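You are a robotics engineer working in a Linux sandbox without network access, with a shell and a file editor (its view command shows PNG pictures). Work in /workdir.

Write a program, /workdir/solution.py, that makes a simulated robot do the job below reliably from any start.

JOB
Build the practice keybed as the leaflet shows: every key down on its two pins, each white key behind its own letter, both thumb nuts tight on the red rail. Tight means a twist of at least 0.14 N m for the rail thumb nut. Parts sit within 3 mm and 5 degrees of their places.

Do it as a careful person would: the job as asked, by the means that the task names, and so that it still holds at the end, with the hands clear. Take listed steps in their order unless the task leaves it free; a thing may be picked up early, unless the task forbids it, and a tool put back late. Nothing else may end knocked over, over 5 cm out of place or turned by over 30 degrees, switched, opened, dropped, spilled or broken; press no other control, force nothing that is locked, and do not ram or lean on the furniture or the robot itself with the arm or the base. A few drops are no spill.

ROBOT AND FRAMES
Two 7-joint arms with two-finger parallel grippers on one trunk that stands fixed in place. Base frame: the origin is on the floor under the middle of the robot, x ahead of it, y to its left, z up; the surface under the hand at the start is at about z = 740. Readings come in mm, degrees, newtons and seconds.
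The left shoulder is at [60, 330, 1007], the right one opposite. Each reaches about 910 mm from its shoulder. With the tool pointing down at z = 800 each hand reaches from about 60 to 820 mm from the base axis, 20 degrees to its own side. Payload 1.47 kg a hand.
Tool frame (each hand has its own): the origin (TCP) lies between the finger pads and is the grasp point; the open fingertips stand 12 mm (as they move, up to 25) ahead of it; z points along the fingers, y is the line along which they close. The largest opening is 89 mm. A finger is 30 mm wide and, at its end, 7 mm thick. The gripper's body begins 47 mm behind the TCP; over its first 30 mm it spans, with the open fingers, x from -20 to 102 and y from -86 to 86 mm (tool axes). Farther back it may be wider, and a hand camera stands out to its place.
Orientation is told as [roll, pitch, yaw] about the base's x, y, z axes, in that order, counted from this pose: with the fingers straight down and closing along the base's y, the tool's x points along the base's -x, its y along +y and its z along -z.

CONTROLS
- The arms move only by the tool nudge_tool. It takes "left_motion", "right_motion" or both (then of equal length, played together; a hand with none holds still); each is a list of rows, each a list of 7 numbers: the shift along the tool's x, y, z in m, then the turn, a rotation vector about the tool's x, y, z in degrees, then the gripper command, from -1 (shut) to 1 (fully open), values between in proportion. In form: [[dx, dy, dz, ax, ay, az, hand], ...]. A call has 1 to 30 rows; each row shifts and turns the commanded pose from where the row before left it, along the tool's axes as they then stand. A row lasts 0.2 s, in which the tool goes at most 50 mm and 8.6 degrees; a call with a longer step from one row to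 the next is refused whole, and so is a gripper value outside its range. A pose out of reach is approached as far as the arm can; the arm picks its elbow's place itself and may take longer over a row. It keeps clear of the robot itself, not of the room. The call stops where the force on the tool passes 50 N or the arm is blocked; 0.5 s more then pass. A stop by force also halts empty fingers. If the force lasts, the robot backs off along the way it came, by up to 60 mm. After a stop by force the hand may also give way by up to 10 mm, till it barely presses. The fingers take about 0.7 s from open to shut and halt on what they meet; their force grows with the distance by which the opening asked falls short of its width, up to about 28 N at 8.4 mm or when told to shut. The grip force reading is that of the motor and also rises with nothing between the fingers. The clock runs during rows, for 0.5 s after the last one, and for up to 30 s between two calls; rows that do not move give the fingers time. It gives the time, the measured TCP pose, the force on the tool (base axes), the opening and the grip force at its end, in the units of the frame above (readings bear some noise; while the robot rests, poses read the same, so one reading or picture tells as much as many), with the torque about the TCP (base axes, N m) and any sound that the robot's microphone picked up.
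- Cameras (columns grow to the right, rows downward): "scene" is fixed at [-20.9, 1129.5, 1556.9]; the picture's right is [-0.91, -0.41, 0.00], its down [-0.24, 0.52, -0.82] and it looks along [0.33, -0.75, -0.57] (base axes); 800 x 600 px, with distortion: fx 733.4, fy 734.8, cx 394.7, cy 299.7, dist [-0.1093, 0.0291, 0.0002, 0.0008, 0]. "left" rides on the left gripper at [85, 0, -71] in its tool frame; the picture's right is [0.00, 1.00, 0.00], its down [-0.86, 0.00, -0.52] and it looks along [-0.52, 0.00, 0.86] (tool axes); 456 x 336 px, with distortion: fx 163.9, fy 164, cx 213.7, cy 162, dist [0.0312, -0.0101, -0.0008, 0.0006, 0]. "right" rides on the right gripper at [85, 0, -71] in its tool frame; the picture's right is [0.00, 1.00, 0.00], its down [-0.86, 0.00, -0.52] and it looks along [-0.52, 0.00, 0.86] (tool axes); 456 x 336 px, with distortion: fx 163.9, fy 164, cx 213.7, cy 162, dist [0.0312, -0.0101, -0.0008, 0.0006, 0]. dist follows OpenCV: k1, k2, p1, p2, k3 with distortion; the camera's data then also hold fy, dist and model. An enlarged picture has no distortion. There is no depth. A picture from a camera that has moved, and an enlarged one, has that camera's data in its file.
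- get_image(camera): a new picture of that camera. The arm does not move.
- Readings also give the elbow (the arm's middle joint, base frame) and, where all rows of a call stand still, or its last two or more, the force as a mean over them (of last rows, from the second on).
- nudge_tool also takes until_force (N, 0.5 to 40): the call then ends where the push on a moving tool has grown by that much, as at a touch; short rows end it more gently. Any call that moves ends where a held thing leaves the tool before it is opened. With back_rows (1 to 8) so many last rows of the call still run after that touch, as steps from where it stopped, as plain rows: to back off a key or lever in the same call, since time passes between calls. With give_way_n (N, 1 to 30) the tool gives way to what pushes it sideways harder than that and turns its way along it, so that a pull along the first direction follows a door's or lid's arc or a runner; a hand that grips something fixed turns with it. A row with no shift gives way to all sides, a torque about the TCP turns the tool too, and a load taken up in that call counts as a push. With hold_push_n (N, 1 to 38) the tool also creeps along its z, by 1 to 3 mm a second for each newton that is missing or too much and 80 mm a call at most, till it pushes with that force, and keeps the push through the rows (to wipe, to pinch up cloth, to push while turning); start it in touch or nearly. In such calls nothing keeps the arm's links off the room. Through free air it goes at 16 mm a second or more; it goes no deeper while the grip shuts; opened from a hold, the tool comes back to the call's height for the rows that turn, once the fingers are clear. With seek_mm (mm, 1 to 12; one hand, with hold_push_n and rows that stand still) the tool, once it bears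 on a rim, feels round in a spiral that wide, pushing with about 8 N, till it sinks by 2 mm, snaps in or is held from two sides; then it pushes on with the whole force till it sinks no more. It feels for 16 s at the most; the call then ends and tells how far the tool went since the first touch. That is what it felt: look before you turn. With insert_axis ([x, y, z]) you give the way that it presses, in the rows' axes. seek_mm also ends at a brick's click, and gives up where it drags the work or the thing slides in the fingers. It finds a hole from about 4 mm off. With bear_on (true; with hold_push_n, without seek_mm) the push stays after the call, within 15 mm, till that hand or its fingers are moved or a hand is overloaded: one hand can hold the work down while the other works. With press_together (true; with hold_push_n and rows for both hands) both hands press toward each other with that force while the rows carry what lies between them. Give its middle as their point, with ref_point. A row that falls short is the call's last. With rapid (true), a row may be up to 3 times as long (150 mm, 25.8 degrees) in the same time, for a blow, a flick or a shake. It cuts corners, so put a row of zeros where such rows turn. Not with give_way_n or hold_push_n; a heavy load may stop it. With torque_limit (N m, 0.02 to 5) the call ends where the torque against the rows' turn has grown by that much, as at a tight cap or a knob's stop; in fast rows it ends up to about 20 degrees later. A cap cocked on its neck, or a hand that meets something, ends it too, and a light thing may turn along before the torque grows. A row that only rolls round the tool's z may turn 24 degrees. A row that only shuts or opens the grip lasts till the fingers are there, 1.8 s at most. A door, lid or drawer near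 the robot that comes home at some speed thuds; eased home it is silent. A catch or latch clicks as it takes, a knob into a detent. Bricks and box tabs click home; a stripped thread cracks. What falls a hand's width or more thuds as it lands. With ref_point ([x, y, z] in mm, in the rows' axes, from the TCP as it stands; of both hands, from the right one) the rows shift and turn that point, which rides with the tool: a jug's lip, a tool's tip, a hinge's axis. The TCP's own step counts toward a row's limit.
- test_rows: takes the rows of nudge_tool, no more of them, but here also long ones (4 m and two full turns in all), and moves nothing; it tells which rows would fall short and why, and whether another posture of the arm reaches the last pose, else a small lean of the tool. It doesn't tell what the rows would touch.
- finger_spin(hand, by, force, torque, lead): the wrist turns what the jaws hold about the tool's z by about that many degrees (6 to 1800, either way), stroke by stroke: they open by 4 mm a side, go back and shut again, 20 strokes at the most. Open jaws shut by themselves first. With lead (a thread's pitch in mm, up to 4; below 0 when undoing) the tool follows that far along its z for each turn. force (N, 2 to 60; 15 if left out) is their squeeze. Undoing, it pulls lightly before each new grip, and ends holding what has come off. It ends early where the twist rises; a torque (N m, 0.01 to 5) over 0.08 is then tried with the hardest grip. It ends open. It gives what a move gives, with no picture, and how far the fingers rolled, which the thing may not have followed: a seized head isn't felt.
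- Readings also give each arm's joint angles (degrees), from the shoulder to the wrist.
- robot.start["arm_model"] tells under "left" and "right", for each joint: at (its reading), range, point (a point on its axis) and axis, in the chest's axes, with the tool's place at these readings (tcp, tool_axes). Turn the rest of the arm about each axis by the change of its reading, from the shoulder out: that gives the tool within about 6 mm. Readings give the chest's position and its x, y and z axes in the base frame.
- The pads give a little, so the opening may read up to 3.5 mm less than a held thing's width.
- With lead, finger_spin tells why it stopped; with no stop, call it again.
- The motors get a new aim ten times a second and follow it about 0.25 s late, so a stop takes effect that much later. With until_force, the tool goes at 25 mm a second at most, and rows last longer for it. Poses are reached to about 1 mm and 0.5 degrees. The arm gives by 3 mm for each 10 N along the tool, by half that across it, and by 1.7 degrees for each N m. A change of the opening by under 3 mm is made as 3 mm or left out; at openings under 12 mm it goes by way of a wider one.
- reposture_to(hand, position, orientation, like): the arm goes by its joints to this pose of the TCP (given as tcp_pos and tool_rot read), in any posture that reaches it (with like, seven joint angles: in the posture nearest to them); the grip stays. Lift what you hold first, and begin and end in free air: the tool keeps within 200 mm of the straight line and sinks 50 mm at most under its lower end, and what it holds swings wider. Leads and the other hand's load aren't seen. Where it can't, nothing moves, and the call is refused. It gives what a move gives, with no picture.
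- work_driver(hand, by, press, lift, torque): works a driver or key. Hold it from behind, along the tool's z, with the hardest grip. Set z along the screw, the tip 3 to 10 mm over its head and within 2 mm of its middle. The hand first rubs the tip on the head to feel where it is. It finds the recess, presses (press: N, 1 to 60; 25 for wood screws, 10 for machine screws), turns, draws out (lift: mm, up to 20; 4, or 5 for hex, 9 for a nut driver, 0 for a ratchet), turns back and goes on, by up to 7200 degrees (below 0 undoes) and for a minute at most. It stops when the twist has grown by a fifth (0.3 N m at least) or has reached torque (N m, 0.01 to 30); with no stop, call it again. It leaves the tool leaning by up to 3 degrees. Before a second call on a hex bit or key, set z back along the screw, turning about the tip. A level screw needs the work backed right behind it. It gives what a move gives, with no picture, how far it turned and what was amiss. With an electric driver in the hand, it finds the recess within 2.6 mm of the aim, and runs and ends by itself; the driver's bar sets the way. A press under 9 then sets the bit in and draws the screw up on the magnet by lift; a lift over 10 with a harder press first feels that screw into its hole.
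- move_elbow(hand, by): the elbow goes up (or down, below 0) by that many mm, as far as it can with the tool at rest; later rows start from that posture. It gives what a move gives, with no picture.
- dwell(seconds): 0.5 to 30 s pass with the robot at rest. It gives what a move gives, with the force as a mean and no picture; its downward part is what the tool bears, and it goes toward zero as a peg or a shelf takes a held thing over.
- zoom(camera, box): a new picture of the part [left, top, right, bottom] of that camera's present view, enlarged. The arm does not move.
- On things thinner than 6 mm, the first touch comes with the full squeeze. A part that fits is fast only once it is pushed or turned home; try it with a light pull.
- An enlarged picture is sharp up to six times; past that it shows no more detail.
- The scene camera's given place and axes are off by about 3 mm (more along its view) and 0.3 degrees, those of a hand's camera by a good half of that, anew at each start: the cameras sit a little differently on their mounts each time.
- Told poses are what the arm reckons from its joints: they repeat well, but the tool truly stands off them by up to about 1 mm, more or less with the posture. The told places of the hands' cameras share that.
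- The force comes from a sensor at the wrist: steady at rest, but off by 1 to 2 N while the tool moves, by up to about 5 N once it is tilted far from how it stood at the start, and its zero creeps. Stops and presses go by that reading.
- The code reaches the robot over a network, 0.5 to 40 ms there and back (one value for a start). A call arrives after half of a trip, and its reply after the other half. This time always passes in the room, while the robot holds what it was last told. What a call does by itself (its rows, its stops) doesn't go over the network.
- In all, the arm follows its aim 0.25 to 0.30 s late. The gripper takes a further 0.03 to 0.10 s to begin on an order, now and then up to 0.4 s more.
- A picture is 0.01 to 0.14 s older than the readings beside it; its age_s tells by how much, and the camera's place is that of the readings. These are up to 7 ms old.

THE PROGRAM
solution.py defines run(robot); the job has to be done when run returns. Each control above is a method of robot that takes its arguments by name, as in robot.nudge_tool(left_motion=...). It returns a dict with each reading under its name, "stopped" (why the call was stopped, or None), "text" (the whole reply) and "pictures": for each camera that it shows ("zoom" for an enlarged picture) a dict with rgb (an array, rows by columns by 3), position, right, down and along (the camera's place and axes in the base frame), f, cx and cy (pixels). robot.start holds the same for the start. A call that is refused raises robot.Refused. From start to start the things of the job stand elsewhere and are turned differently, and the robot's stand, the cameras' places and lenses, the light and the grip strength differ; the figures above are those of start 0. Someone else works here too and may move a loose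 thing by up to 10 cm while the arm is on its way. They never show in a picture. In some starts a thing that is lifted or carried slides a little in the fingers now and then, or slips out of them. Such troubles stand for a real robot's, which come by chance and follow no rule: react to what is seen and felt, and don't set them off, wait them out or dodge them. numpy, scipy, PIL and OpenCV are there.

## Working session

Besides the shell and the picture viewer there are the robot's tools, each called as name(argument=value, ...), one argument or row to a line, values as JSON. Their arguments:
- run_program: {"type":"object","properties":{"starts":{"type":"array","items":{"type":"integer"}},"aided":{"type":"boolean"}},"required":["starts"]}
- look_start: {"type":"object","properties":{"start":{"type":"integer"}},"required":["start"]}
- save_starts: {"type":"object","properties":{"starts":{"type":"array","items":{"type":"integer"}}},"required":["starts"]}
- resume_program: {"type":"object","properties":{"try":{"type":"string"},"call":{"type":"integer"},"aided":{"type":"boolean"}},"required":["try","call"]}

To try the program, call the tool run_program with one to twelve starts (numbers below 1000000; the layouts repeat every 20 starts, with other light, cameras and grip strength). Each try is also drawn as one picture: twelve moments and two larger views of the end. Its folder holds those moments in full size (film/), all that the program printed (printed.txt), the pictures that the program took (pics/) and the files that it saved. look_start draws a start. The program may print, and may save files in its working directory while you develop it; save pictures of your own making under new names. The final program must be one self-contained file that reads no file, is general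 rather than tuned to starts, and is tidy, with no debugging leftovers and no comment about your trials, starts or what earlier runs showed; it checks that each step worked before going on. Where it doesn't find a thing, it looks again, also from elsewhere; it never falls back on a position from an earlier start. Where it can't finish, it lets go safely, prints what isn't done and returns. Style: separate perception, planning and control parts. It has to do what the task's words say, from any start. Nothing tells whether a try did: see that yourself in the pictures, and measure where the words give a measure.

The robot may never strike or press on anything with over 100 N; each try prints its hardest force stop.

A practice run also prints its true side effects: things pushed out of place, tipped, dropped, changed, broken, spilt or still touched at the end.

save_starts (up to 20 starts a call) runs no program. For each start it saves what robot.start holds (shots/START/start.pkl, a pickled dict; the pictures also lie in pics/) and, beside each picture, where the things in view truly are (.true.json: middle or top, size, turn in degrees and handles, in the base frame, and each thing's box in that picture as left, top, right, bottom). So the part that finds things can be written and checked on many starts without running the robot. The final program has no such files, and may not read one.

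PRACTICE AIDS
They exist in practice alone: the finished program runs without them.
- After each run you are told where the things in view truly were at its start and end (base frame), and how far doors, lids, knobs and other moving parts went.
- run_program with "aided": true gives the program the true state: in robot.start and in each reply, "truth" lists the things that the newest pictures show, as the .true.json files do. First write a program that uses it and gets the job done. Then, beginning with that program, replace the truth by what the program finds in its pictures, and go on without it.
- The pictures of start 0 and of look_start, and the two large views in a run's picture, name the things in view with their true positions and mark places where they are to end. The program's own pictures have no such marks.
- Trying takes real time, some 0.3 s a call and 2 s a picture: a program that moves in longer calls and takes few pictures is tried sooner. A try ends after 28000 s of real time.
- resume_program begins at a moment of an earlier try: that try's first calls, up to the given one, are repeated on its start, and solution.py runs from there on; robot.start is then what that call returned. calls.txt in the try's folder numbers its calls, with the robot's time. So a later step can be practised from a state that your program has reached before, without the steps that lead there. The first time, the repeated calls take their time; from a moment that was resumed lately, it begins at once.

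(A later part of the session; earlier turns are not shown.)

```bash
cd /workdir && cat src/30_perception.py
```

```text
# ======================================================================================
# Perception
# ======================================================================================

def chroma_and_light(rgb, blur):
    red, green, blue = cv2.split(np.log(cv2.GaussianBlur(rgb.astype(np.float32), (0, 0), blur) + 8))
    return np.stack([red - green, green - blue]), (red + green + blue) / 3


def colour_cast(rgb):
    """How far the mat's colour in this picture is from its true one; None without a mat."""
    chroma, light = chroma_and_light(rgb, 1.5)
    chroma, centre = chroma[:, (light > 4.0) & (light < 5.1)].T, MAT_CHROMA
    for radius in (0.11, 0.09, 0.07, 0.06):
        near = chroma[np.linalg.norm(chroma - centre, axis=1) < radius]
        if len(near) < 0.05 * light.size:
            return None
        centre = np.median(near, axis=0)
    return centre - MAT_CHROMA


class View:
    """A pinhole picture with its camera's place, and what stands between it and the room."""

    def __init__(self, rgb, valid, eye, axes, focal, centre, own_hand, cast):
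        self.rgb = rgb.astype(np.float32)
        self.valid = cv2.erode(valid.astype(np.uint8), np.ones((7, 7)), borderValue=0)
        self.eye, self.axes, self.focal, self.centre = eye, axes, focal, centre
        self.own_hand = own_hand
        self._chroma, self._light = chroma_and_light(rgb, 0.7)
        if cast is not None:
            self._chroma -= cast[:, None, None]
        self._paints = {}

    def project(self, points):
        local = (points - self.eye) @ self.axes.T
        return self.centre + self.focal * local[..., :2] / np.maximum(local[..., 2:], 1e-3)

    @staticmethod
    def sample(image, pixels):
        grid = np.clip(pixels, -9, 9999).astype(np.float32).reshape(len(pixels), -1, 2)
        values = cv2.remap(image, grid, None, cv2.INTER_LINEAR)
        return values.reshape(pixels.shape[:-1] + image.shape[2:])

    def shows(self, points):
        return self.sample(self.valid, self.project(points)) > 0

    def paint(self, index):
        """For each pixel, from 0 to 1, how well it fits that paint."""
        if index not in self._paints:
            self._paints[index] = (self._match(PAINT_NAMES[index]) * self.valid).astype(np.float32)
        return self._paints[index]

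    def _match(self, name):
        if name == "hole":
            around = cv2.morphologyEx(self._light, cv2.MORPH_CLOSE, np.ones((25, 25)))
            return (np.clip((around - self._light - 0.15) / 0.25, 0, 1)
                    * np.clip((4.9 - self._light) / 0.4, 0, 1))
        (u0, v0), (u1, v1), width, (darkest, lightest) = PAINTS[name]
        u, v, du, dv = self._chroma[0] - u0, self._chroma[1] - v0, u1 - u0, v1 - v0
        share = np.clip((u * du + v * dv) / (du * du + dv * dv), 0, 1)
        miss = ((u - share * du) ** 2 + (v - share * dv) ** 2) / width ** 2
        miss += (np.maximum(np.maximum(darkest - self._light, self._light - lightest), 0) / 0.2) ** 2
        match = 1 / (1 + miss * miss)
        if name == "brass":
            return np.maximum(match, np.clip((self._light - 5.3) / 0.12, 0, 1))
        return match


class Camera:
    """A hand's camera. Windows are [left, top, right, bottom] in tangents from its axis."""

    def __init__(self, robot, side):
        self.robot, self.side = robot, side
        self.cast, self.offset = None, np.zeros(3)
        lens = (robot.start.get("pictures") or {}).get(side)
        lens = lens or robot.get_image(camera=side)["pictures"][side]
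        self.size = np.array(lens["rgb"].shape[1::-1], float)
        self.focal, self.middle = lens["f"], np.array([lens["cx"], lens["cy"]])
        self.distortion = [*lens.get("dist", (0, 0))[1::-1], 1]

    def _tiles(self, low, high, zoom):
        tile, half = self.size / self.focal / zoom, self.size / zoom / 2
        counts = np.maximum(1, np.ceil(((high - low) / tile - 0.1) / 0.92)).astype(int)
        rows = [np.linspace(a + 0.48 * t, b - 0.48 * t, n) if n > 1 else [(a + b) / 2]
                for a, b, t, n in zip(low, high, tile, counts)]
        for aim in np.array(list(product(*rows))):
            pixel = self.middle + self.focal * aim * np.polyval(self.distortion, aim @ aim)
            pixel = np.clip(pixel, half, self.size - half)
            box = [int(round(edge)) for edge in (*(pixel - half), *(pixel + half))]
            yield self.robot.zoom(camera=self.side, box=box)["pictures"]["zoom"]

    def view(self, window, zoom, own_hand):
        """Joins enlarged pictures into one view of the window."""
        low = np.maximum(window[:2], -self.middle / self.focal)
        high = np.minimum(window[2:], (self.size - self.middle) / self.focal)
        focal = self.focal * zoom
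        canvas = tuple(((high - low) * focal).astype(int))
        total, weight, places = 0.0, 0.0, []
        for picture in self._tiles(low, high, zoom):
            scale, centre = focal / picture["f"], np.array([picture["cx"], picture["cy"]])
            warp = np.c_[np.eye(2) * scale, -low * focal - scale * centre]
            ramps = [np.minimum(np.minimum(np.arange(n), np.arange(n)[::-1]), 12)
                     for n in picture["rgb"].shape[:2]]
            feather = cv2.warpAffine(np.outer(*ramps).astype(np.float32), warp, canvas)
            total += feather[..., None] * cv2.warpAffine(
                picture["rgb"].astype(np.float32), warp, canvas,
                flags=cv2.INTER_CUBIC, borderMode=cv2.BORDER_REPLICATE)
            weight += feather
            places.append([picture[key] for key in ("position", "right", "down", "along")])
        eye, *axes = np.mean(places, axis=0)
        rgb = np.clip(total / np.maximum(weight, 1e-6)[..., None], 0, 255)
        if self.cast is None:
            self.cast = colour_cast(rgb)
        return View(rgb, weight > 0, eye + self.offset @ axes, np.array(axes), focal, -low * focal,
                    own_hand, self.cast)

    def calibrate(self, hand):
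        """Finds how the camera sits on its mount from the open fingers; False if they don't show."""
        view = self.view((-0.65, -0.1, 0.65, 0.7), 2.1, Solid())
        fingers = fit([view], open_fingers_shape(), hand, (3, 3, 3, 0.1, 0.1, 0.1))
        if fingers.quality > POSSIBLE:
            self.offset += view.axes @ (hand - fingers.place)[:3, 3]
        return fingers.quality > POSSIBLE


class Outline:
    """The marks of a shape that a view shows at a pose, and the evidence for borders near them."""

    STEP = 0.5

    def __init__(self, view, shape, place, cover, reach, limit=700):
        self.view = view
        marks = shape.placed(place).marks
        point, _, normal, across = marks.transpose(1, 0, 2)
        frontal = (normal * unit(view.eye - point)).sum(axis=1)
        chosen = np.flatnonzero((frontal > 0.12) & view.shows(point))
        self.shown = len(chosen) / max((frontal > 0.12).sum(), 1)
        if len(chosen) > 3 * limit:
            chosen = chosen[np.linspace(0, len(chosen) - 1, 3 * limit).astype(int)]
        point, along, normal, across = marks[chosen].transpose(1, 0, 2)
        pixel = view.project(point)
        tangent = unit(view.project(point + 0.1 * along) - pixel)
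        inward = np.c_[tangent[:, 1], -tangent[:, 0]]
        breadth = ((view.project(point + across) - pixel) * inward).sum(axis=1)
        solid = view.own_hand + cover + shape.solid.placed(place)
        seen = (breadth > 2.5) & ~solid.hides(view.eye, point + 0.1 * normal)
        seen &= ~solid.hides(view.eye, point + 0.1 * normal + 1.5 * unit(across))
        self.count = seen.sum()
        if not self.count:
            return
        self.paints, self.frontal = shape.paints[chosen][seen], frontal[chosen][seen]
        self.offsets = np.arange(-reach, reach + 0.1, self.STEP)
        self._read(pixel[seen], inward[seen], tangent[seen], breadth[seen])
        self._linearise(shape.marks[chosen][seen, 0], place, pixel[seen], inward[seen])

    def _read(self, pixel, inward, tangent, breadth):
        view = self.view
        line = pixel[:, None] + self.offsets[:, None] * inward[:, None]

        def colours(offset):
            return sum(view.sample(view.rgb, line + offset * inward[:, None] + aside * tangent[:, None])
                       for aside in (-1, 0, 1)) / 3

        inner, outer = colours(0.75), colours(-0.75)
        self.slope = np.linalg.norm(inner - outer, axis=2)
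        contrast = self.slope / (np.linalg.norm(inner + outer, axis=2) / 2 + 30)
        step = (np.clip(breadth / 2, 1.5, 3)[:, None] * inward)[:, None]
        self.inside, outside = np.zeros((2, *contrast.shape))
        for paint in np.unique(self.paints):
            rows = self.paints == paint
            self.inside[rows] = view.sample(view.paint(paint), (line + step)[rows])
            outside[rows] = view.sample(view.paint(paint), (line - step)[rows])
        peak = self.slope >= maximum_filter1d(self.slope, 5, axis=1)
        peak[:, [0, -1]] = False
        peak &= view.sample(view.valid, line) > 0
        self.evidence = (peak * contrast ** 2 / (contrast ** 2 + 0.07 ** 2)
                         * (0.1 + 0.9 * self.inside) * (1 - 0.5 * outside))

    def _linearise(self, local, place, pixel, inward):
        """How far each mark moves across its border for each part of a twist."""
        moves = [self.view.project(carry(place @ twist_pose(axis * 0.01), local)) - pixel
                 for axis in np.eye(6)]
        self.jacobian = np.stack([(move * inward).sum(axis=1) for move in moves], axis=1) / 0.01

    def borders(self):
        """The offset of the likeliest border at each mark, and its evidence."""
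        rows = np.arange(self.count)
        nearness = 1 / (1 + (self.offsets / self.offsets[-1]) ** 2)
        best = np.clip((self.evidence * nearness).argmax(axis=1), 1, len(self.offsets) - 2)
        before, peak, after = (self.slope[rows, best + k] for k in (-1, 0, 1))
        fraction = np.clip((before - after) / (2 * (before - 2 * peak + after) - 1e-6), -0.5, 0.5)
        return self.offsets[best] + self.STEP * fraction, self.evidence[rows, best]


@dataclass
class Fit:
    place: np.ndarray
    quality: float = 0.0   # from 0 to 1: how well paints and borders agree with the pictures
    shown: float = 0.0     # the share of its marks that lie within a picture


def outlines(views, shape, place, cover, reach):
    found = (Outline(view, shape, place, cover, reach) for view in views)
    return [outline for outline in found if outline.count >= 8]


def rough_twist(found, spread):
    """Draws twists from a narrowing cloud, for the one that lays most marks on borders."""
    jacobian = np.vstack([outline.jacobian for outline in found])
    paints = np.concatenate([outline.paints for outline in found])
    evidence = np.vstack([outline.evidence for outline in found])
    evidence /= np.sqrt(np.bincount(paints)[paints])[:, None]
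    evidence /= (1 / np.sqrt(np.bincount(paints)[paints])).sum()
    stride = len(paints) // 300 + 1
    jacobian, evidence = jacobian[::stride], evidence[::stride] * stride
    rows, middle = np.arange(len(evidence)), evidence.shape[1] // 2
    draws = np.random.default_rng(0).standard_normal((500, 6))
    draws[0] = 0
    mean, root = np.zeros(6), np.diag(spread)
    for blur in (5, 4, 3, 2.5, 2, 1.5, 1):
        span = int(blur / Outline.STEP) * 2
        table = np.max([np.roll(evidence, k, axis=1) * (1 - abs(k) / (span + 1))
                        for k in range(-span, span + 1)], axis=0)
        table[:, [0, -1]] = 0
        twists = mean + draws @ root.T
        cells = np.rint(twists @ jacobian.T / Outline.STEP).astype(int) + middle
        scores = table[rows, np.clip(cells, 0, 2 * middle)].sum(axis=1)
        elite = twists[np.argsort(0.004 * ((twists / spread) ** 2).sum(axis=1) - scores)[:30]]
        mean = elite[0]
        root = np.linalg.cholesky(1.3 * np.cov(elite.T) + np.diag((0.03 * spread) ** 2))
    return mean


def fine_twist(found, drift, spread):
    """Robust least squares of the borders' offsets, held near the expected pose by the spread."""
    jacobian = np.vstack([outline.jacobian for outline in found])
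    offset, evidence = np.hstack([outline.borders() for outline in found])
    twist, prior = np.zeros(6), 1 / spread ** 2
    for scale in (2.0, 1.2, 0.8, 0.6, 0.5):
        weight = evidence / (1 + ((offset - jacobian @ twist) / scale) ** 2) ** 2
        twist = np.linalg.solve(jacobian.T * weight @ jacobian + np.diag(prior),
                                jacobian.T @ (weight * offset) - prior * drift)
    return twist


def judge(found):
    """The agreement of paints and borders, in which every paint of the shape has a say."""
    paints = np.concatenate([outline.paints for outline in found])
    support = []
    for outline in found:
        near = np.abs(outline.offsets) <= 1.1
        support.append(0.7 * np.minimum(1, 1.6 * outline.evidence[:, near].max(axis=1))
                       + 0.3 * outline.inside[:, near].mean(axis=1))
    weights = np.concatenate([outline.frontal for outline in found]) ** 2
    totals = np.bincount(paints, weights)
    means = np.bincount(paints, weights * np.concatenate(support)) / (totals + 1e-9)
    return np.exp(np.average(np.log(means + 0.01), weights=np.minimum(totals, 25)))


def fit(views, shape, expected, spread, cover=Solid()):
    """Finds a shape near its expected pose; the spread is along and about the shape's own axes."""
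    spread = np.array(spread, float)
    found = outlines(views, shape, expected, cover, 1)
    if not found:
        return Fit(expected)
    blur = max(np.percentile(np.linalg.norm(o.jacobian * spread, axis=1), 80) for o in found)
    found = outlines(views, shape, expected, cover, int(np.clip(2.5 * blur, 6, 45)))
    place = expected @ twist_pose(rough_twist(found, spread))
    for reach in (5, 3, 2):
        found = outlines(views, shape, place, cover, reach)
        if not found:
            return Fit(expected)
        place = place @ twist_pose(fine_twist(found, twist_between(expected, place), spread))
    found = outlines(views, shape, place, cover, 2)
    if not found:
        return Fit(expected)
    return Fit(place, judge(found), max(outline.shown for outline in found))


class Scanner:
    """Slides the upward faces of a shape over a view, at every turn, to propose where it lies."""

    CELL, RANGE, MARGIN = 2.5, 380.0, 64

    def __init__(self, view, level):
        self.view, self.level, self._layers = view, level, {}
        cells = np.arange(-self.RANGE, self.RANGE + 1, self.CELL)
        ahead = view.eye + view.axes[2] * 0.4 * (view.eye[2] - level)
        grid = np.stack(np.meshgrid(ahead[0] + cells, ahead[1] + cells, level, indexing="ij"), -1)[:, :, 0]
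        x, y, height, width = np.array(cv2.boundingRect(view.shows(grid).astype(np.uint8)))[[1, 0, 3, 2]]
        self.grid = grid[x:x + height, y:y + width]

    def _layer(self, paint, z, inside):
        key = paint, z, inside
        if key not in self._layers:
            layer = self.view.sample(self.view.paint(paint), self.view.project(self.grid + (0, 0, z)))
            if inside:
                layer = (layer + cv2.dilate(layer, np.ones((3, 3)))) / 2
            padding = (self.MARGIN + 1, self.MARGIN + 1), (0, self.MARGIN)
            self._layers[key] = np.pad(layer, padding).ravel()
        return self._layers[key]

    def _probes(self, shape):
        """Points that should show a face's paint, and points beside the face that should not."""
        upward = shape.marks[:, 2, 2] > 0.95
        paints = np.unique(shape.paints[upward])
        for paint in paints:
            marks = shape.marks[upward & (shape.paints == paint)]
            marks = marks[np.linspace(0, len(marks), min(len(marks) // 6 + 3, 16),
                                      endpoint=False).astype(int)]
            for point, _, _, across in marks:
                depth = np.linalg.norm(across)
                for offset, sign in ((min(depth / 2, 5), 1.0), (-5, -0.6)):
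                    weight = 1000 * sign / len(marks) / len(paints)
                    layer = self._layer(paint, round(point[2]), sign > 0)
                    yield (point + across / depth * offset)[:2], (layer * weight).astype(np.int16)

    def proposals(self, shape, period, count):
        """The best few poses, each with its score."""
        if not self.grid.size:
            return []
        points, layers = zip(*self._probes(shape))
        rows, columns = self.grid.shape[:2]
        stride = columns + self.MARGIN
        best, turn = np.zeros((2, rows * stride), np.int16)
        for yaw in range(0, int(period), 3):
            total = np.zeros_like(best)
            cells = np.rint(np.array(points) @ pose(yaw=yaw)[:2, :2].T / self.CELL).astype(int)
            for start, layer in zip((cells[:, 0] + self.MARGIN + 1) * stride + cells[:, 1], layers):
                total += layer[start:start + total.size]
            turn[total > best] = yaw
            np.maximum(best, total, out=best)
        best, turn = (values.reshape(rows, stride)[:, :columns].copy() for values in (best, turn))
        places, least = [], max(350, 0.6 * best.max())
        while len(places) < count and best.max() > least:
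            i, j = np.unravel_index(best.argmax(), best.shape)
            places.append((best[i, j], pose(*self.grid[i, j], yaw=turn[i, j])))
            cv2.circle(best, (int(j), int(i)), 7, 0, -1)
        return places


FLAT, ASKEW = (3, 3, 0.6, 0.2, 0.2, 2), (5, 5, 7, 5, 7, 4)
POSSIBLE, LIKELY, PLAIN, SURE = 0.42, 0.52, 0.6, 0.66


@dataclass(eq=False)
class Item:
    """A loose part as it was last seen."""
    kind: Kind
    place: np.ndarray
    trust: float

    @property
    def solid(self):
        return self.kind.shape.solid.placed(self.place)

    @property
    def roll(self):
        """The quarter turn about its length that it lies at."""
        return 90 * round(np.degrees(np.arctan2(self.place[2, 1], self.place[2, 2])) / 90) % 360

    def overlaps(self, solid):
        core = Solid(self.solid.poses, 0.4 * self.solid.halves)
        return solid.gap(core.points(step=10)) < -1


def fit_either(view, shape, usual, unusual, cover=Solid()):
    """Fits a shape for two cases, each a pose and a spread; the second has to be clearly better."""
    best = fit([view], shape, *usual, cover)
    if best.quality < 0.88:
        place, spread = unusual
        other = fit([view], shape, place, spread, cover)
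        other = fit([view], shape, other.place, np.array(spread) / 2, cover)
        if other.quality > best.quality + 0.06:
            return other
    return best


def examine(view, kind, place, level, cover):
    """Fits a loose part near a pose: as lying flat at that level, or else askew on something."""
    rest = kind.resting(Item(kind, place, 0).roll)
    start = place @ inverse(rest)
    flat = at_height(levelled(start), level)
    best = fit_either(view, kind.shape.placed(rest), (flat, FLAT), (start, ASKEW), cover)
    return Item(kind, best.place @ rest, best.quality * min(1.0, 0.4 + 0.7 * best.shown))


def distinct(items):
    """The items without those that overlap a more trusted one."""
    kept = []
    for item in sorted(items, key=lambda item: -item.trust):
        if not any(item.overlaps(other.solid) or other.overlaps(item.solid) for other in kept):
            kept.append(item)
    return kept


def detect(view, kinds, levels, cover, rolls=(0,)):
    """The parts of these kinds that lie in the view, at one of these heights and rolls."""
    proposals, items = [], []
    for level in levels:
        scanner = Scanner(view, level)
        for kind, roll in product(kinds, rolls):
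            if roll < kind.period:
                rest = kind.resting(roll)
                found = scanner.proposals(kind.shape.placed(rest), kind.period, kind.count + 1)
                proposals += [(Item(kind, place @ rest, score), level) for score, place in found]
    for proposal, level in sorted(proposals, key=lambda pair: -pair[0].trust):
        if not proposal.overlaps(sum((item.solid for item in items if item.trust > 0.8), cover)):
            items.append(examine(view, proposal.kind, proposal.place, level, cover))
    return distinct(item for item in items if item.trust > LIKELY and not item.overlaps(cover))


def detect_frame(view, shape, level):
    """The likeliest fit of the frame, with what is built on it, anywhere in the view."""
    proposals = Scanner(view, level).proposals(shape, 360, 3)
    fits = [fit([view], shape, place, (4, 4, 5, 0.3, 0.3, 2)) for _, place in proposals]
    return max(fits, key=lambda found: found.quality * found.shown, default=Fit(pose()))


def find_held(view, kind, hand, expected):
    """Fits a part in the hand, where it sits as expected or else has slid and pitched."""
    pads = hand @ pose(z=kind.depth / 2 - FINGERTIP)
    inside = inverse(pads) @ expected
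    found = fit_either(view, kind.shape.placed(inside), (pads, (0.8, 0.7, 0.5, 0.3, 0.15, 0.3)),
                       (pads, (5, 0.7, 4, 0.3, 6, 0.3)))
    return Fit(found.place @ inside, found.quality)


def displacement(kind, first, second):
    """How far apart any point of a part is between two poses."""
    return min(np.linalg.norm(carry(place, kind.points) - carry(second, kind.points), axis=1).max()
               for place in kind.alike(first))


class Scene:
    """What has been seen on the bench."""

    TABLE, MAT = 740.0, 12.0

    def __init__(self):
        self.frame, self.leaflet = None, Solid()
        self.built = []   # the steps that are done
        self.loose = []   # the parts that are still to be fitted
        self.spots = []   # where parts lay flat on the mat at first

    @property
    def level(self):
        return self.TABLE + self.MAT if self.frame is None else self.frame[2, 3]

    @property
    def assembly(self):
        return sum((step.kind.shape.placed(step.seat) for step in self.built), FRAME)

    @property
    def fixed(self):
        """The solid of the frame with all that is built on it."""
        return Solid() if self.frame is None else self.assembly.solid.placed(self.frame)

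    def seat(self, step):
        return self.frame @ step.seat

    def miss(self, step, item):
        """How far a part is from the step's seat."""
        return displacement(step.kind, item.place, self.seat(step))

    def standing(self, without=None):
        return sum((item.solid for item in self.loose if item is not without), self.fixed)

    def items(self, kind):
        return [item for item in self.loose if item.kind is kind]

    def wanted(self, kind):
        return kind.count - sum(step.kind is kind for step in self.built)

    def missing(self):
        return [kind for kind in KINDS
                if sum(item.trust > SURE for item in self.items(kind)) < self.wanted(kind)]

    def next_items(self, kind):
        """The parts of that kind to choose from: first those that lie on top of something."""
        astray = [item for item in self.items(kind) if item.trust > PLAIN
                  and carry(item.place, kind.points)[:, 2].max() > self.level + 44]
        return astray or self.items(kind)

    def find_frame(self, view, cover=Solid()):
        """Updates the frame's pose; False if the view doesn't show it well."""
        found = Fit(pose())
        if self.frame is not None:
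            found = fit([view], self.assembly, levelled(self.frame), (2, 2, 2, 0.2, 0.2, 0.7), cover)
        if found.quality < POSSIBLE:
            found = detect_frame(view, self.assembly, self.level)
        if found.quality < POSSIBLE or found.shown < 0.2:
            return False
        self.frame = found.place
        return True

    def find_leaflet(self, views):
        """Fits the leaflet, which stands close behind the frame."""
        behind = levelled(self.frame) @ pose(x=131)
        found = fit(views, LEAFLET, behind, (20, 25, 1, 0.3, 1.5, 4))
        found = fit(views, LEAFLET, found.place, (4, 6, 1, 0.3, 1.5, 1))
        self.leaflet = LEAFLET.solid.placed(found.place if found.quality > LIKELY else behind)

    def find_parts(self, view, kinds, anyhow=False):
        """Adds the parts that stand upright in the view or, anyhow, lie on any side or height."""
        levels = self.level + np.array([0, -self.MAT, FELT_TOP, 2 * FELT_TOP] if anyhow else [0])
        found = detect(view, kinds, levels, self.fixed, (0, 90, 180, 270) if anyhow else (0,))
        ranked = distinct(self.loose + found)
        self.loose = [item for kind in KINDS for item in
                      [item for item in ranked if item.kind is kind][:self.wanted(kind)]]

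    def note_spots(self):
        self.spots = [Item(item.kind, item.place, item.trust) for item in self.loose
                      if tilt(item.place) < 1 and abs(item.place[2, 3] - self.level) < 3]

    def refresh(self, view, item):
        """Updates a loose part from a close view, or forgets it if it isn't there."""
        seen = examine(view, item.kind, item.place, self.level, self.standing(without=item))
        item.place, item.trust = seen.place, seen.trust
        if seen.trust < PLAIN:
            self.loose.remove(item)
        return seen.trust >= PLAIN

    def review(self, view):
        """Updates all the loose parts that lie in plain sight."""
        for item in list(self.loose):
            points = carry(item.place, item.kind.points[::7])
            if (view.shows(points) & ~view.own_hand.hides(view.eye, points)).all():
                self.refresh(view, item)

    def find_seated(self, view, step):
        """The part of this step as it sits on the frame."""
        others = sum((done.kind.shape.solid.placed(done.seat)
                      for done in self.built if done is not step), FRAME.solid).placed(self.frame)
        seat = self.seat(step)
        found = fit_either(view, step.kind.shape, (seat, (1, 1, 0.5, 0.3, 0.2, 0.7)),
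                           (seat @ pose(z=6), (2, 2, 7, 3, 7, 2)), others)
        return Item(step.kind, found.place, found.quality)
```

```bash
cd /workdir && cat src/40_planning.py src/50_control.py
```

```text
# ======================================================================================
# Planning
# ======================================================================================

SIDES = {"left": 1, "right": -1}
SHOULDER_X, SHOULDER_Y, REACH = 60.0, 330.0, 705.0
LOOK_GAP, HOVER_GAP, TRAVEL_GAP, LEAFLET_GAP = 34.0, 5.0, 9.0, 10.0


def wrap(degrees):
    return (degrees + 180) % 360 - 180


def from_shoulder(side, place):
    """The distance and the bearing of a pose from that arm's shoulder."""
    x, y = place[0, 3] - SHOULDER_X, place[1, 3] - SIDES[side] * SHOULDER_Y
    return np.hypot(x, y), np.degrees(np.arctan2(y, x))


def wound_yaw(side, place, winding=120.0):
    """The hand's yaw counted through full turns; a wrist winds outward from -45 to 315 degrees."""
    middle = from_shoulder(side, place)[1] + SIDES[side] * winding
    return middle + wrap(heading(place) - middle)


def strain(side, place):
    """A cost for poses near the end of the arm's reach or of the wrist's turn."""
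    reach, bearing = from_shoulder(side, place)
    winding = SIDES[side] * (wound_yaw(side, place) - bearing)
    if reach > REACH or winding < -50:
        return np.inf
    return max(0, reach - 620) / 15 + max(0, -25 - winding) / 3


def effort(side, first, second):
    """About the seconds that a hand needs from one pose to another."""
    return distance(first, second) / 230 + abs(wound_yaw(side, second) - wound_yaw(side, first)) / 40


def parking(side):
    return pose(300, 450 * SIDES[side], 1080, yaw=25 * SIDES[side])


def stations(scene):
    """Hand poses from which the bench can be searched: first the three that cover the mat."""
    x, y = (460, 130) if scene.frame is None else scene.frame[:2, 3]
    offsets = [(-60, 0, 240), (-50, 280, 330), (-50, -280, 330), (-110, 300, 230), (-110, -300, 230),
               (40, 400, 300), (40, -400, 300), (-60, 560, 330), (-60, -560, 330), (-160, 0, 330)]
    return [pose(x + dx, y + dy, scene.level + dz) for dx, dy, dz in offsets]


def aimed(side, station):
    """The station, drawn within the arm's easy reach and turned within its wrist's range."""
    reach, bearing = from_shoulder(side, station)
    shoulder = np.array([SHOULDER_X, SIDES[side] * SHOULDER_Y])
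    x, y = shoulder + (station[:2, 3] - shoulder) * np.clip(reach, 260, 620) / reach
    return pose(x, y, station[2, 3], yaw=SIDES[side] * max(0, SIDES[side] * bearing - 28))


def legs(start, end, turn):
    """Waypoints from start to end that turn about the vertical by that much, a quarter at a time."""
    count = int(abs(turn) // 90) + 1
    path = []
    for share in np.arange(1, count) / count:
        path.append(pose(yaw=share * turn) @ start)
        path[-1][:3, 3] = (1 - share) * start[:3, 3] + share * end[:3, 3]
    return path + [end]


def subdivide(start, end, stride, turn):
    """Poses from start to end, both included, at most that far apart."""
    twist = twist_between(start, end)
    count = int(max(np.linalg.norm(twist[:3]) / stride, np.linalg.norm(twist[3:]) / turn)) + 1
    return [start @ twist_pose(twist * i / count) for i in range(count + 1)]


@dataclass(eq=False)
class Load:
    """A part in a hand."""
    kind: Kind
    place: np.ndarray    # the part's pose in the hand's axes
    width: float

    @property
    def solid(self):
        return self.kind.shape.solid.placed(self.place)


@dataclass(eq=False)
class Pick:
    """Which hand takes which part, how, and the seat in the frame's axes if it goes straight there."""
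    side: str
    item: Item
    hold: Hold
    seat: np.ndarray = None
    opening: float = 0.0

    @property
    def grip(self):
        return self.item.place @ self.hold.place

    @property
    def load(self):
        return Load(self.item.kind, inverse(self.hold.place), self.hold.width)


class Planner:
    """Chooses hands, grips and ways that keep clear of what the scene holds."""

    def __init__(self, scene):
        self.scene = scene

    def raised(self, place, body):
        """The pose, lifted until the body is above everything on the mat."""
        standing = self.scene.standing()
        top = standing.points()[:, 2].max() if len(standing.poses) else self.scene.level + STUD_TOP
        lowest = carry(place, body.points())[:, 2].min()
        return shifted(place, z=max(0, top + TRAVEL_GAP - lowest))

    def route(self, side, start, goal, body, yaw=None):
        """Waypoints up, across and down that pass the leaflet, or None."""
        turn = wound_yaw(side, goal) - (wound_yaw(side, start) if yaw is None else yaw)
        up, over = self.raised(start, body), self.raised(goal, body)
        front = np.inf if self.scene.frame is None else self.scene.frame[0, 3] - 40
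        up_front, over_front = (shifted(p, x=min(0, front - p[0, 3])) for p in (up, over))
        up_high, over_high = (at_height(p, max(p[2, 3], self.scene.level + 345)) for p in (up, over))
        points = body.points(step=25)
        for before, after in (([up], [over]), ([up, up_front], [over]), ([up], [over_front, over]),
                              ([up, up_front], [over_front, over]), ([up_high], [over_high, over])):
            path = before + legs(before[-1], after[0], turn) + after[1:]
            gaps = [self.scene.leaflet.gap(carry(place, points))
                    for a, b in pairwise(path) for place in subdivide(a, b, 25, 12)]
            if min(gaps) >= min(LEAFLET_GAP, gaps[0] - 1):
                return path + [goal]
        return None

    def clearance(self, place, opening, without=None):
        """The room round the hand at this pose."""
        hand, standing = hand_solid(opening).placed(place), self.scene.standing(without)
        return min(hand.gap(standing.points(step=7)), self.scene.leaflet.gap(hand.points(step=25)) - 5)

    def set_opening(self, pick):
        """Opens the fingers as widely as there is room for; False if there is none."""
        for play in (18, 12, 7):
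            pick.opening = pick.hold.width + play
            if self.clearance(pick.grip, pick.opening, pick.item) > 0.5:
                return True
        return False

    def hover(self, step, seat):
        """The part's pose just above its pins."""
        return self.scene.frame @ pose(z=step.lead + HOVER_GAP) @ seat

    def direct_picks(self, step, places):
        """The picks that lead straight to the step's seat, the best first."""
        kind, ranked = step.kind, []
        upright = [item for item in self.scene.next_items(kind) if item.roll == 0]
        for side, item, turn, seat in product(SIDES, upright, kind.alike(pose()), kind.alike(step.seat)):
            hold = kind.hold()
            pick = Pick(side, item, Hold(turn @ hold.place, hold.width), seat @ inverse(turn))
            target = self.scene.frame @ seat @ hold.place
            if abs(heading(seat)) < 100:
                cost = (effort(side, places[side], pick.grip) + 2 * effort(side, pick.grip, target)
                        + strain(side, pick.grip) + strain(side, target) + abs(heading(seat)) / 15
                        + 20 * max(0, 0.8 - item.trust))
                ranked.append((cost, pick))
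        return best_first(ranked)

    def relay_picks(self, kind):
        """The picks by which a part can be laid down elsewhere or turned up, the best first."""
        ranked = []
        for side, item, yaw in product(SIDES, self.scene.next_items(kind), (0, 180)):
            spread = (0, 25, -25, 45, -45) if item.roll == 0 else (0,)
            for offset in (offset for offset in spread if abs(offset) < kind.length / 2 - 10):
                x = kind.grip_x + offset if item.roll == 0 else GIVER_X
                pick = Pick(side, item, kind.hold(item.roll, x, yaw))
                if item.roll == 0 or handover(side, pick.load):
                    ranked.append((effort(side, parking(side), pick.grip) + strain(side, pick.grip)
                                   + abs(offset) / 10 + yaw / 60 + 20 * (1 - item.trust), pick))
        return best_first(ranked)

    def set_downs(self, side, load, step):
        """Poses on free spots of the mat for a held part, the best for its step first."""
        kind, ranked = load.kind, []
        rest = kind.resting(Item(kind, load.place, 0).roll)
        standing = self.scene.standing()
        for spot, turn in product(self.scene.spots, kind.alike(pose())):
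            place = at_height(levelled(spot.place), self.scene.level) @ turn @ rest
            if spot.kind.length < kind.length - 5 or standing.gap(carry(place, kind.points)) < 15:
                continue
            lying = levelled(spot.place)
            onward = min(strain(other, grip) + strain(other, self.scene.frame @ step.seat)
                         + effort(other, grip, self.scene.frame @ step.seat)
                         for other in SIDES for grip in kind.alike(lying))
            hand = place @ inverse(load.place)
            ranked.append((strain(side, hand) + effort(side, parking(side), hand) / 2
                           + min(onward, 60), place))
        return best_first(ranked)


def best_first(ranked):
    return [choice for cost, choice in sorted(ranked, key=lambda pair: pair[0]) if cost < np.inf]


GIVER_X, TAKER_X = 36.0, -12.0


def handover(side, load):
    """The other hand's grip that turns a held part a quarter toward upright, or None."""
    kind = load.kind
    roll = Item(kind, inverse(pose(yaw=heading(load.place))) @ load.place, 0).roll
    for turned in (roll + 90, roll - 90):
        hold = kind.hold(turned % 360, TAKER_X, heading(load.place))
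        leans = (load.place @ hold.place)[1, 2]
        if leans * SIDES[side] < -0.5 and (roll == 180 or turned % kind.period == 0):
            return hold
    return None


# ======================================================================================
# Control
# ======================================================================================

class Mishap(Exception):
    """Something did not go as planned; the step may be tried again."""


class Hand:
    """One arm with its gripper and its camera. Paths are lists of poses in the base frame."""

    TO_TOOL = np.array([-0.001, 0.001, -0.001, -1, 1, -1])
    POSTURE = [70, -35, -40, 122, -22, 84, -139]

    def __init__(self, robot, side):
        self.robot, self.side, self.camera = robot, side, Camera(robot, side)
        self.asked, self.load = FULL_OPENING, None
        self._note(robot.start)

    def _note(self, reply):
        self.place = pose(*reply[f"{self.side}_tcp_pos"], *reply[f"{self.side}_tool_rot"][::-1])
        self.opening = reply[f"{self.side}_gripper_width"]
        self.joints = reply[f"{self.side}_joint angles"]

    @property
    def yaw(self):
        return wound_yaw(self.side, self.place, self.joints[6] + 160)

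    @property
    def body(self):
        """The solid of the hand and its load, in the hand's axes."""
        return hand_solid(self.opening) + (self.load.solid if self.load else Solid())

    @property
    def burden(self):
        """The solid of its load, in the base frame."""
        return self.load.solid.placed(self.place) if self.load else Solid()

    def view(self, window, zoom):
        return self.camera.view(window, zoom, hand_solid(self.opening).placed(self.place))

    def _rows(self, path, stride, turn, pause):
        twists = []
        for start, end in pairwise([self.place, *path]):
            if distance(start, end) > 0.02 or angle(start, end) > 0.02:
                twists += [twist_between(a, b) for a, b in pairwise(subdivide(start, end, stride, turn))]
                twists += [np.zeros(6)] * pause
        grip = 2 * self.asked / FULL_OPENING - 1
        return [[*map(float, twist * self.TO_TOOL), grip] for twist in twists + [np.zeros(6)]]

    def can_follow(self, path):
        rows = self._rows(path, 1000, 100, pause=0)[:30]
        return "fall short" not in self.robot.test_rows(**{f"{self.side}_motion": rows})["text"]

    def _play(self, rows, **options):
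        """Plays the rows; gives why they were stopped, or None."""
        stopped = None
        while rows and not stopped:
            reply = self.robot.nudge_tool(**{f"{self.side}_motion": rows[:30]}, **options)
            self._note(reply)
            rows, stopped = rows[30:], reply["stopped"]
            if self.load and self.opening < self.load.width - 5:
                self.load = None
                raise Mishap("the part slipped out of the fingers")
        return stopped

    def move(self, *path, stride=46.0, pause=1):
        stopped = self._play(self._rows(path, stride, 8.0, pause))
        if stopped or distance(self.place, path[-1]) > 5:
            raise Mishap(f"the {self.side} hand did not get there: {stopped or 'it fell short'}")

    def probe(self, goal, force=5.0, stride=2.5):
        """Goes gently toward the goal until it touches; gives the distance that is left."""
        touched = self._play(self._rows([goal], stride, 1.0, pause=0), until_force=force)
        return distance(self.place, goal) if touched else 0.0

    def back_off(self, by):
        """Draws the hand back along the fingers, slowly at first."""
        self.move(*(self.place @ pose(z=z) for z in (3, 8, 16, by) if z <= by), pause=0)

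    def set_fingers(self, opening):
        self.asked = float(np.clip(opening, 0, FULL_OPENING))
        self._play(self._rows([], 1, 1, pause=0))

    def grasp(self, load):
        self.set_fingers(0)
        if abs(self.opening - load.width) > 4:
            self.set_fingers(max(self.opening, load.width) + 8)
            raise Mishap(f"the fingers did not close on the {load.kind.name}")
        self.load = load

    def release(self, play=5.0):
        width, self.load = self.load.width, None
        self.set_fingers(width + play)

    def take_working_posture(self):
        """Brings an arm that starts with its elbow the other way round into the usual posture."""
        if self.joints[0] < 0 or self.joints[6] > 0:
            home = parking(self.side)
            self._note(self.robot.reposture_to(
                hand=self.side, position=home[:3, 3].tolist(),
                orientation=[0, 0, float(heading(home))], like=self.POSTURE))

    def spin(self, by, **options):
        """Turns a nut along its thread; gives how far, and whether the twist reached its limit."""
        self.load = None
        reply = self.robot.finger_spin(hand=self.side, by=by, lead=np.sign(by) * THREAD_PITCH, **options)
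        self._note(reply)
        self.asked = self.opening
        return reply["fingers rolled"], "torque asked for" in (reply["stopped"] or "")
```

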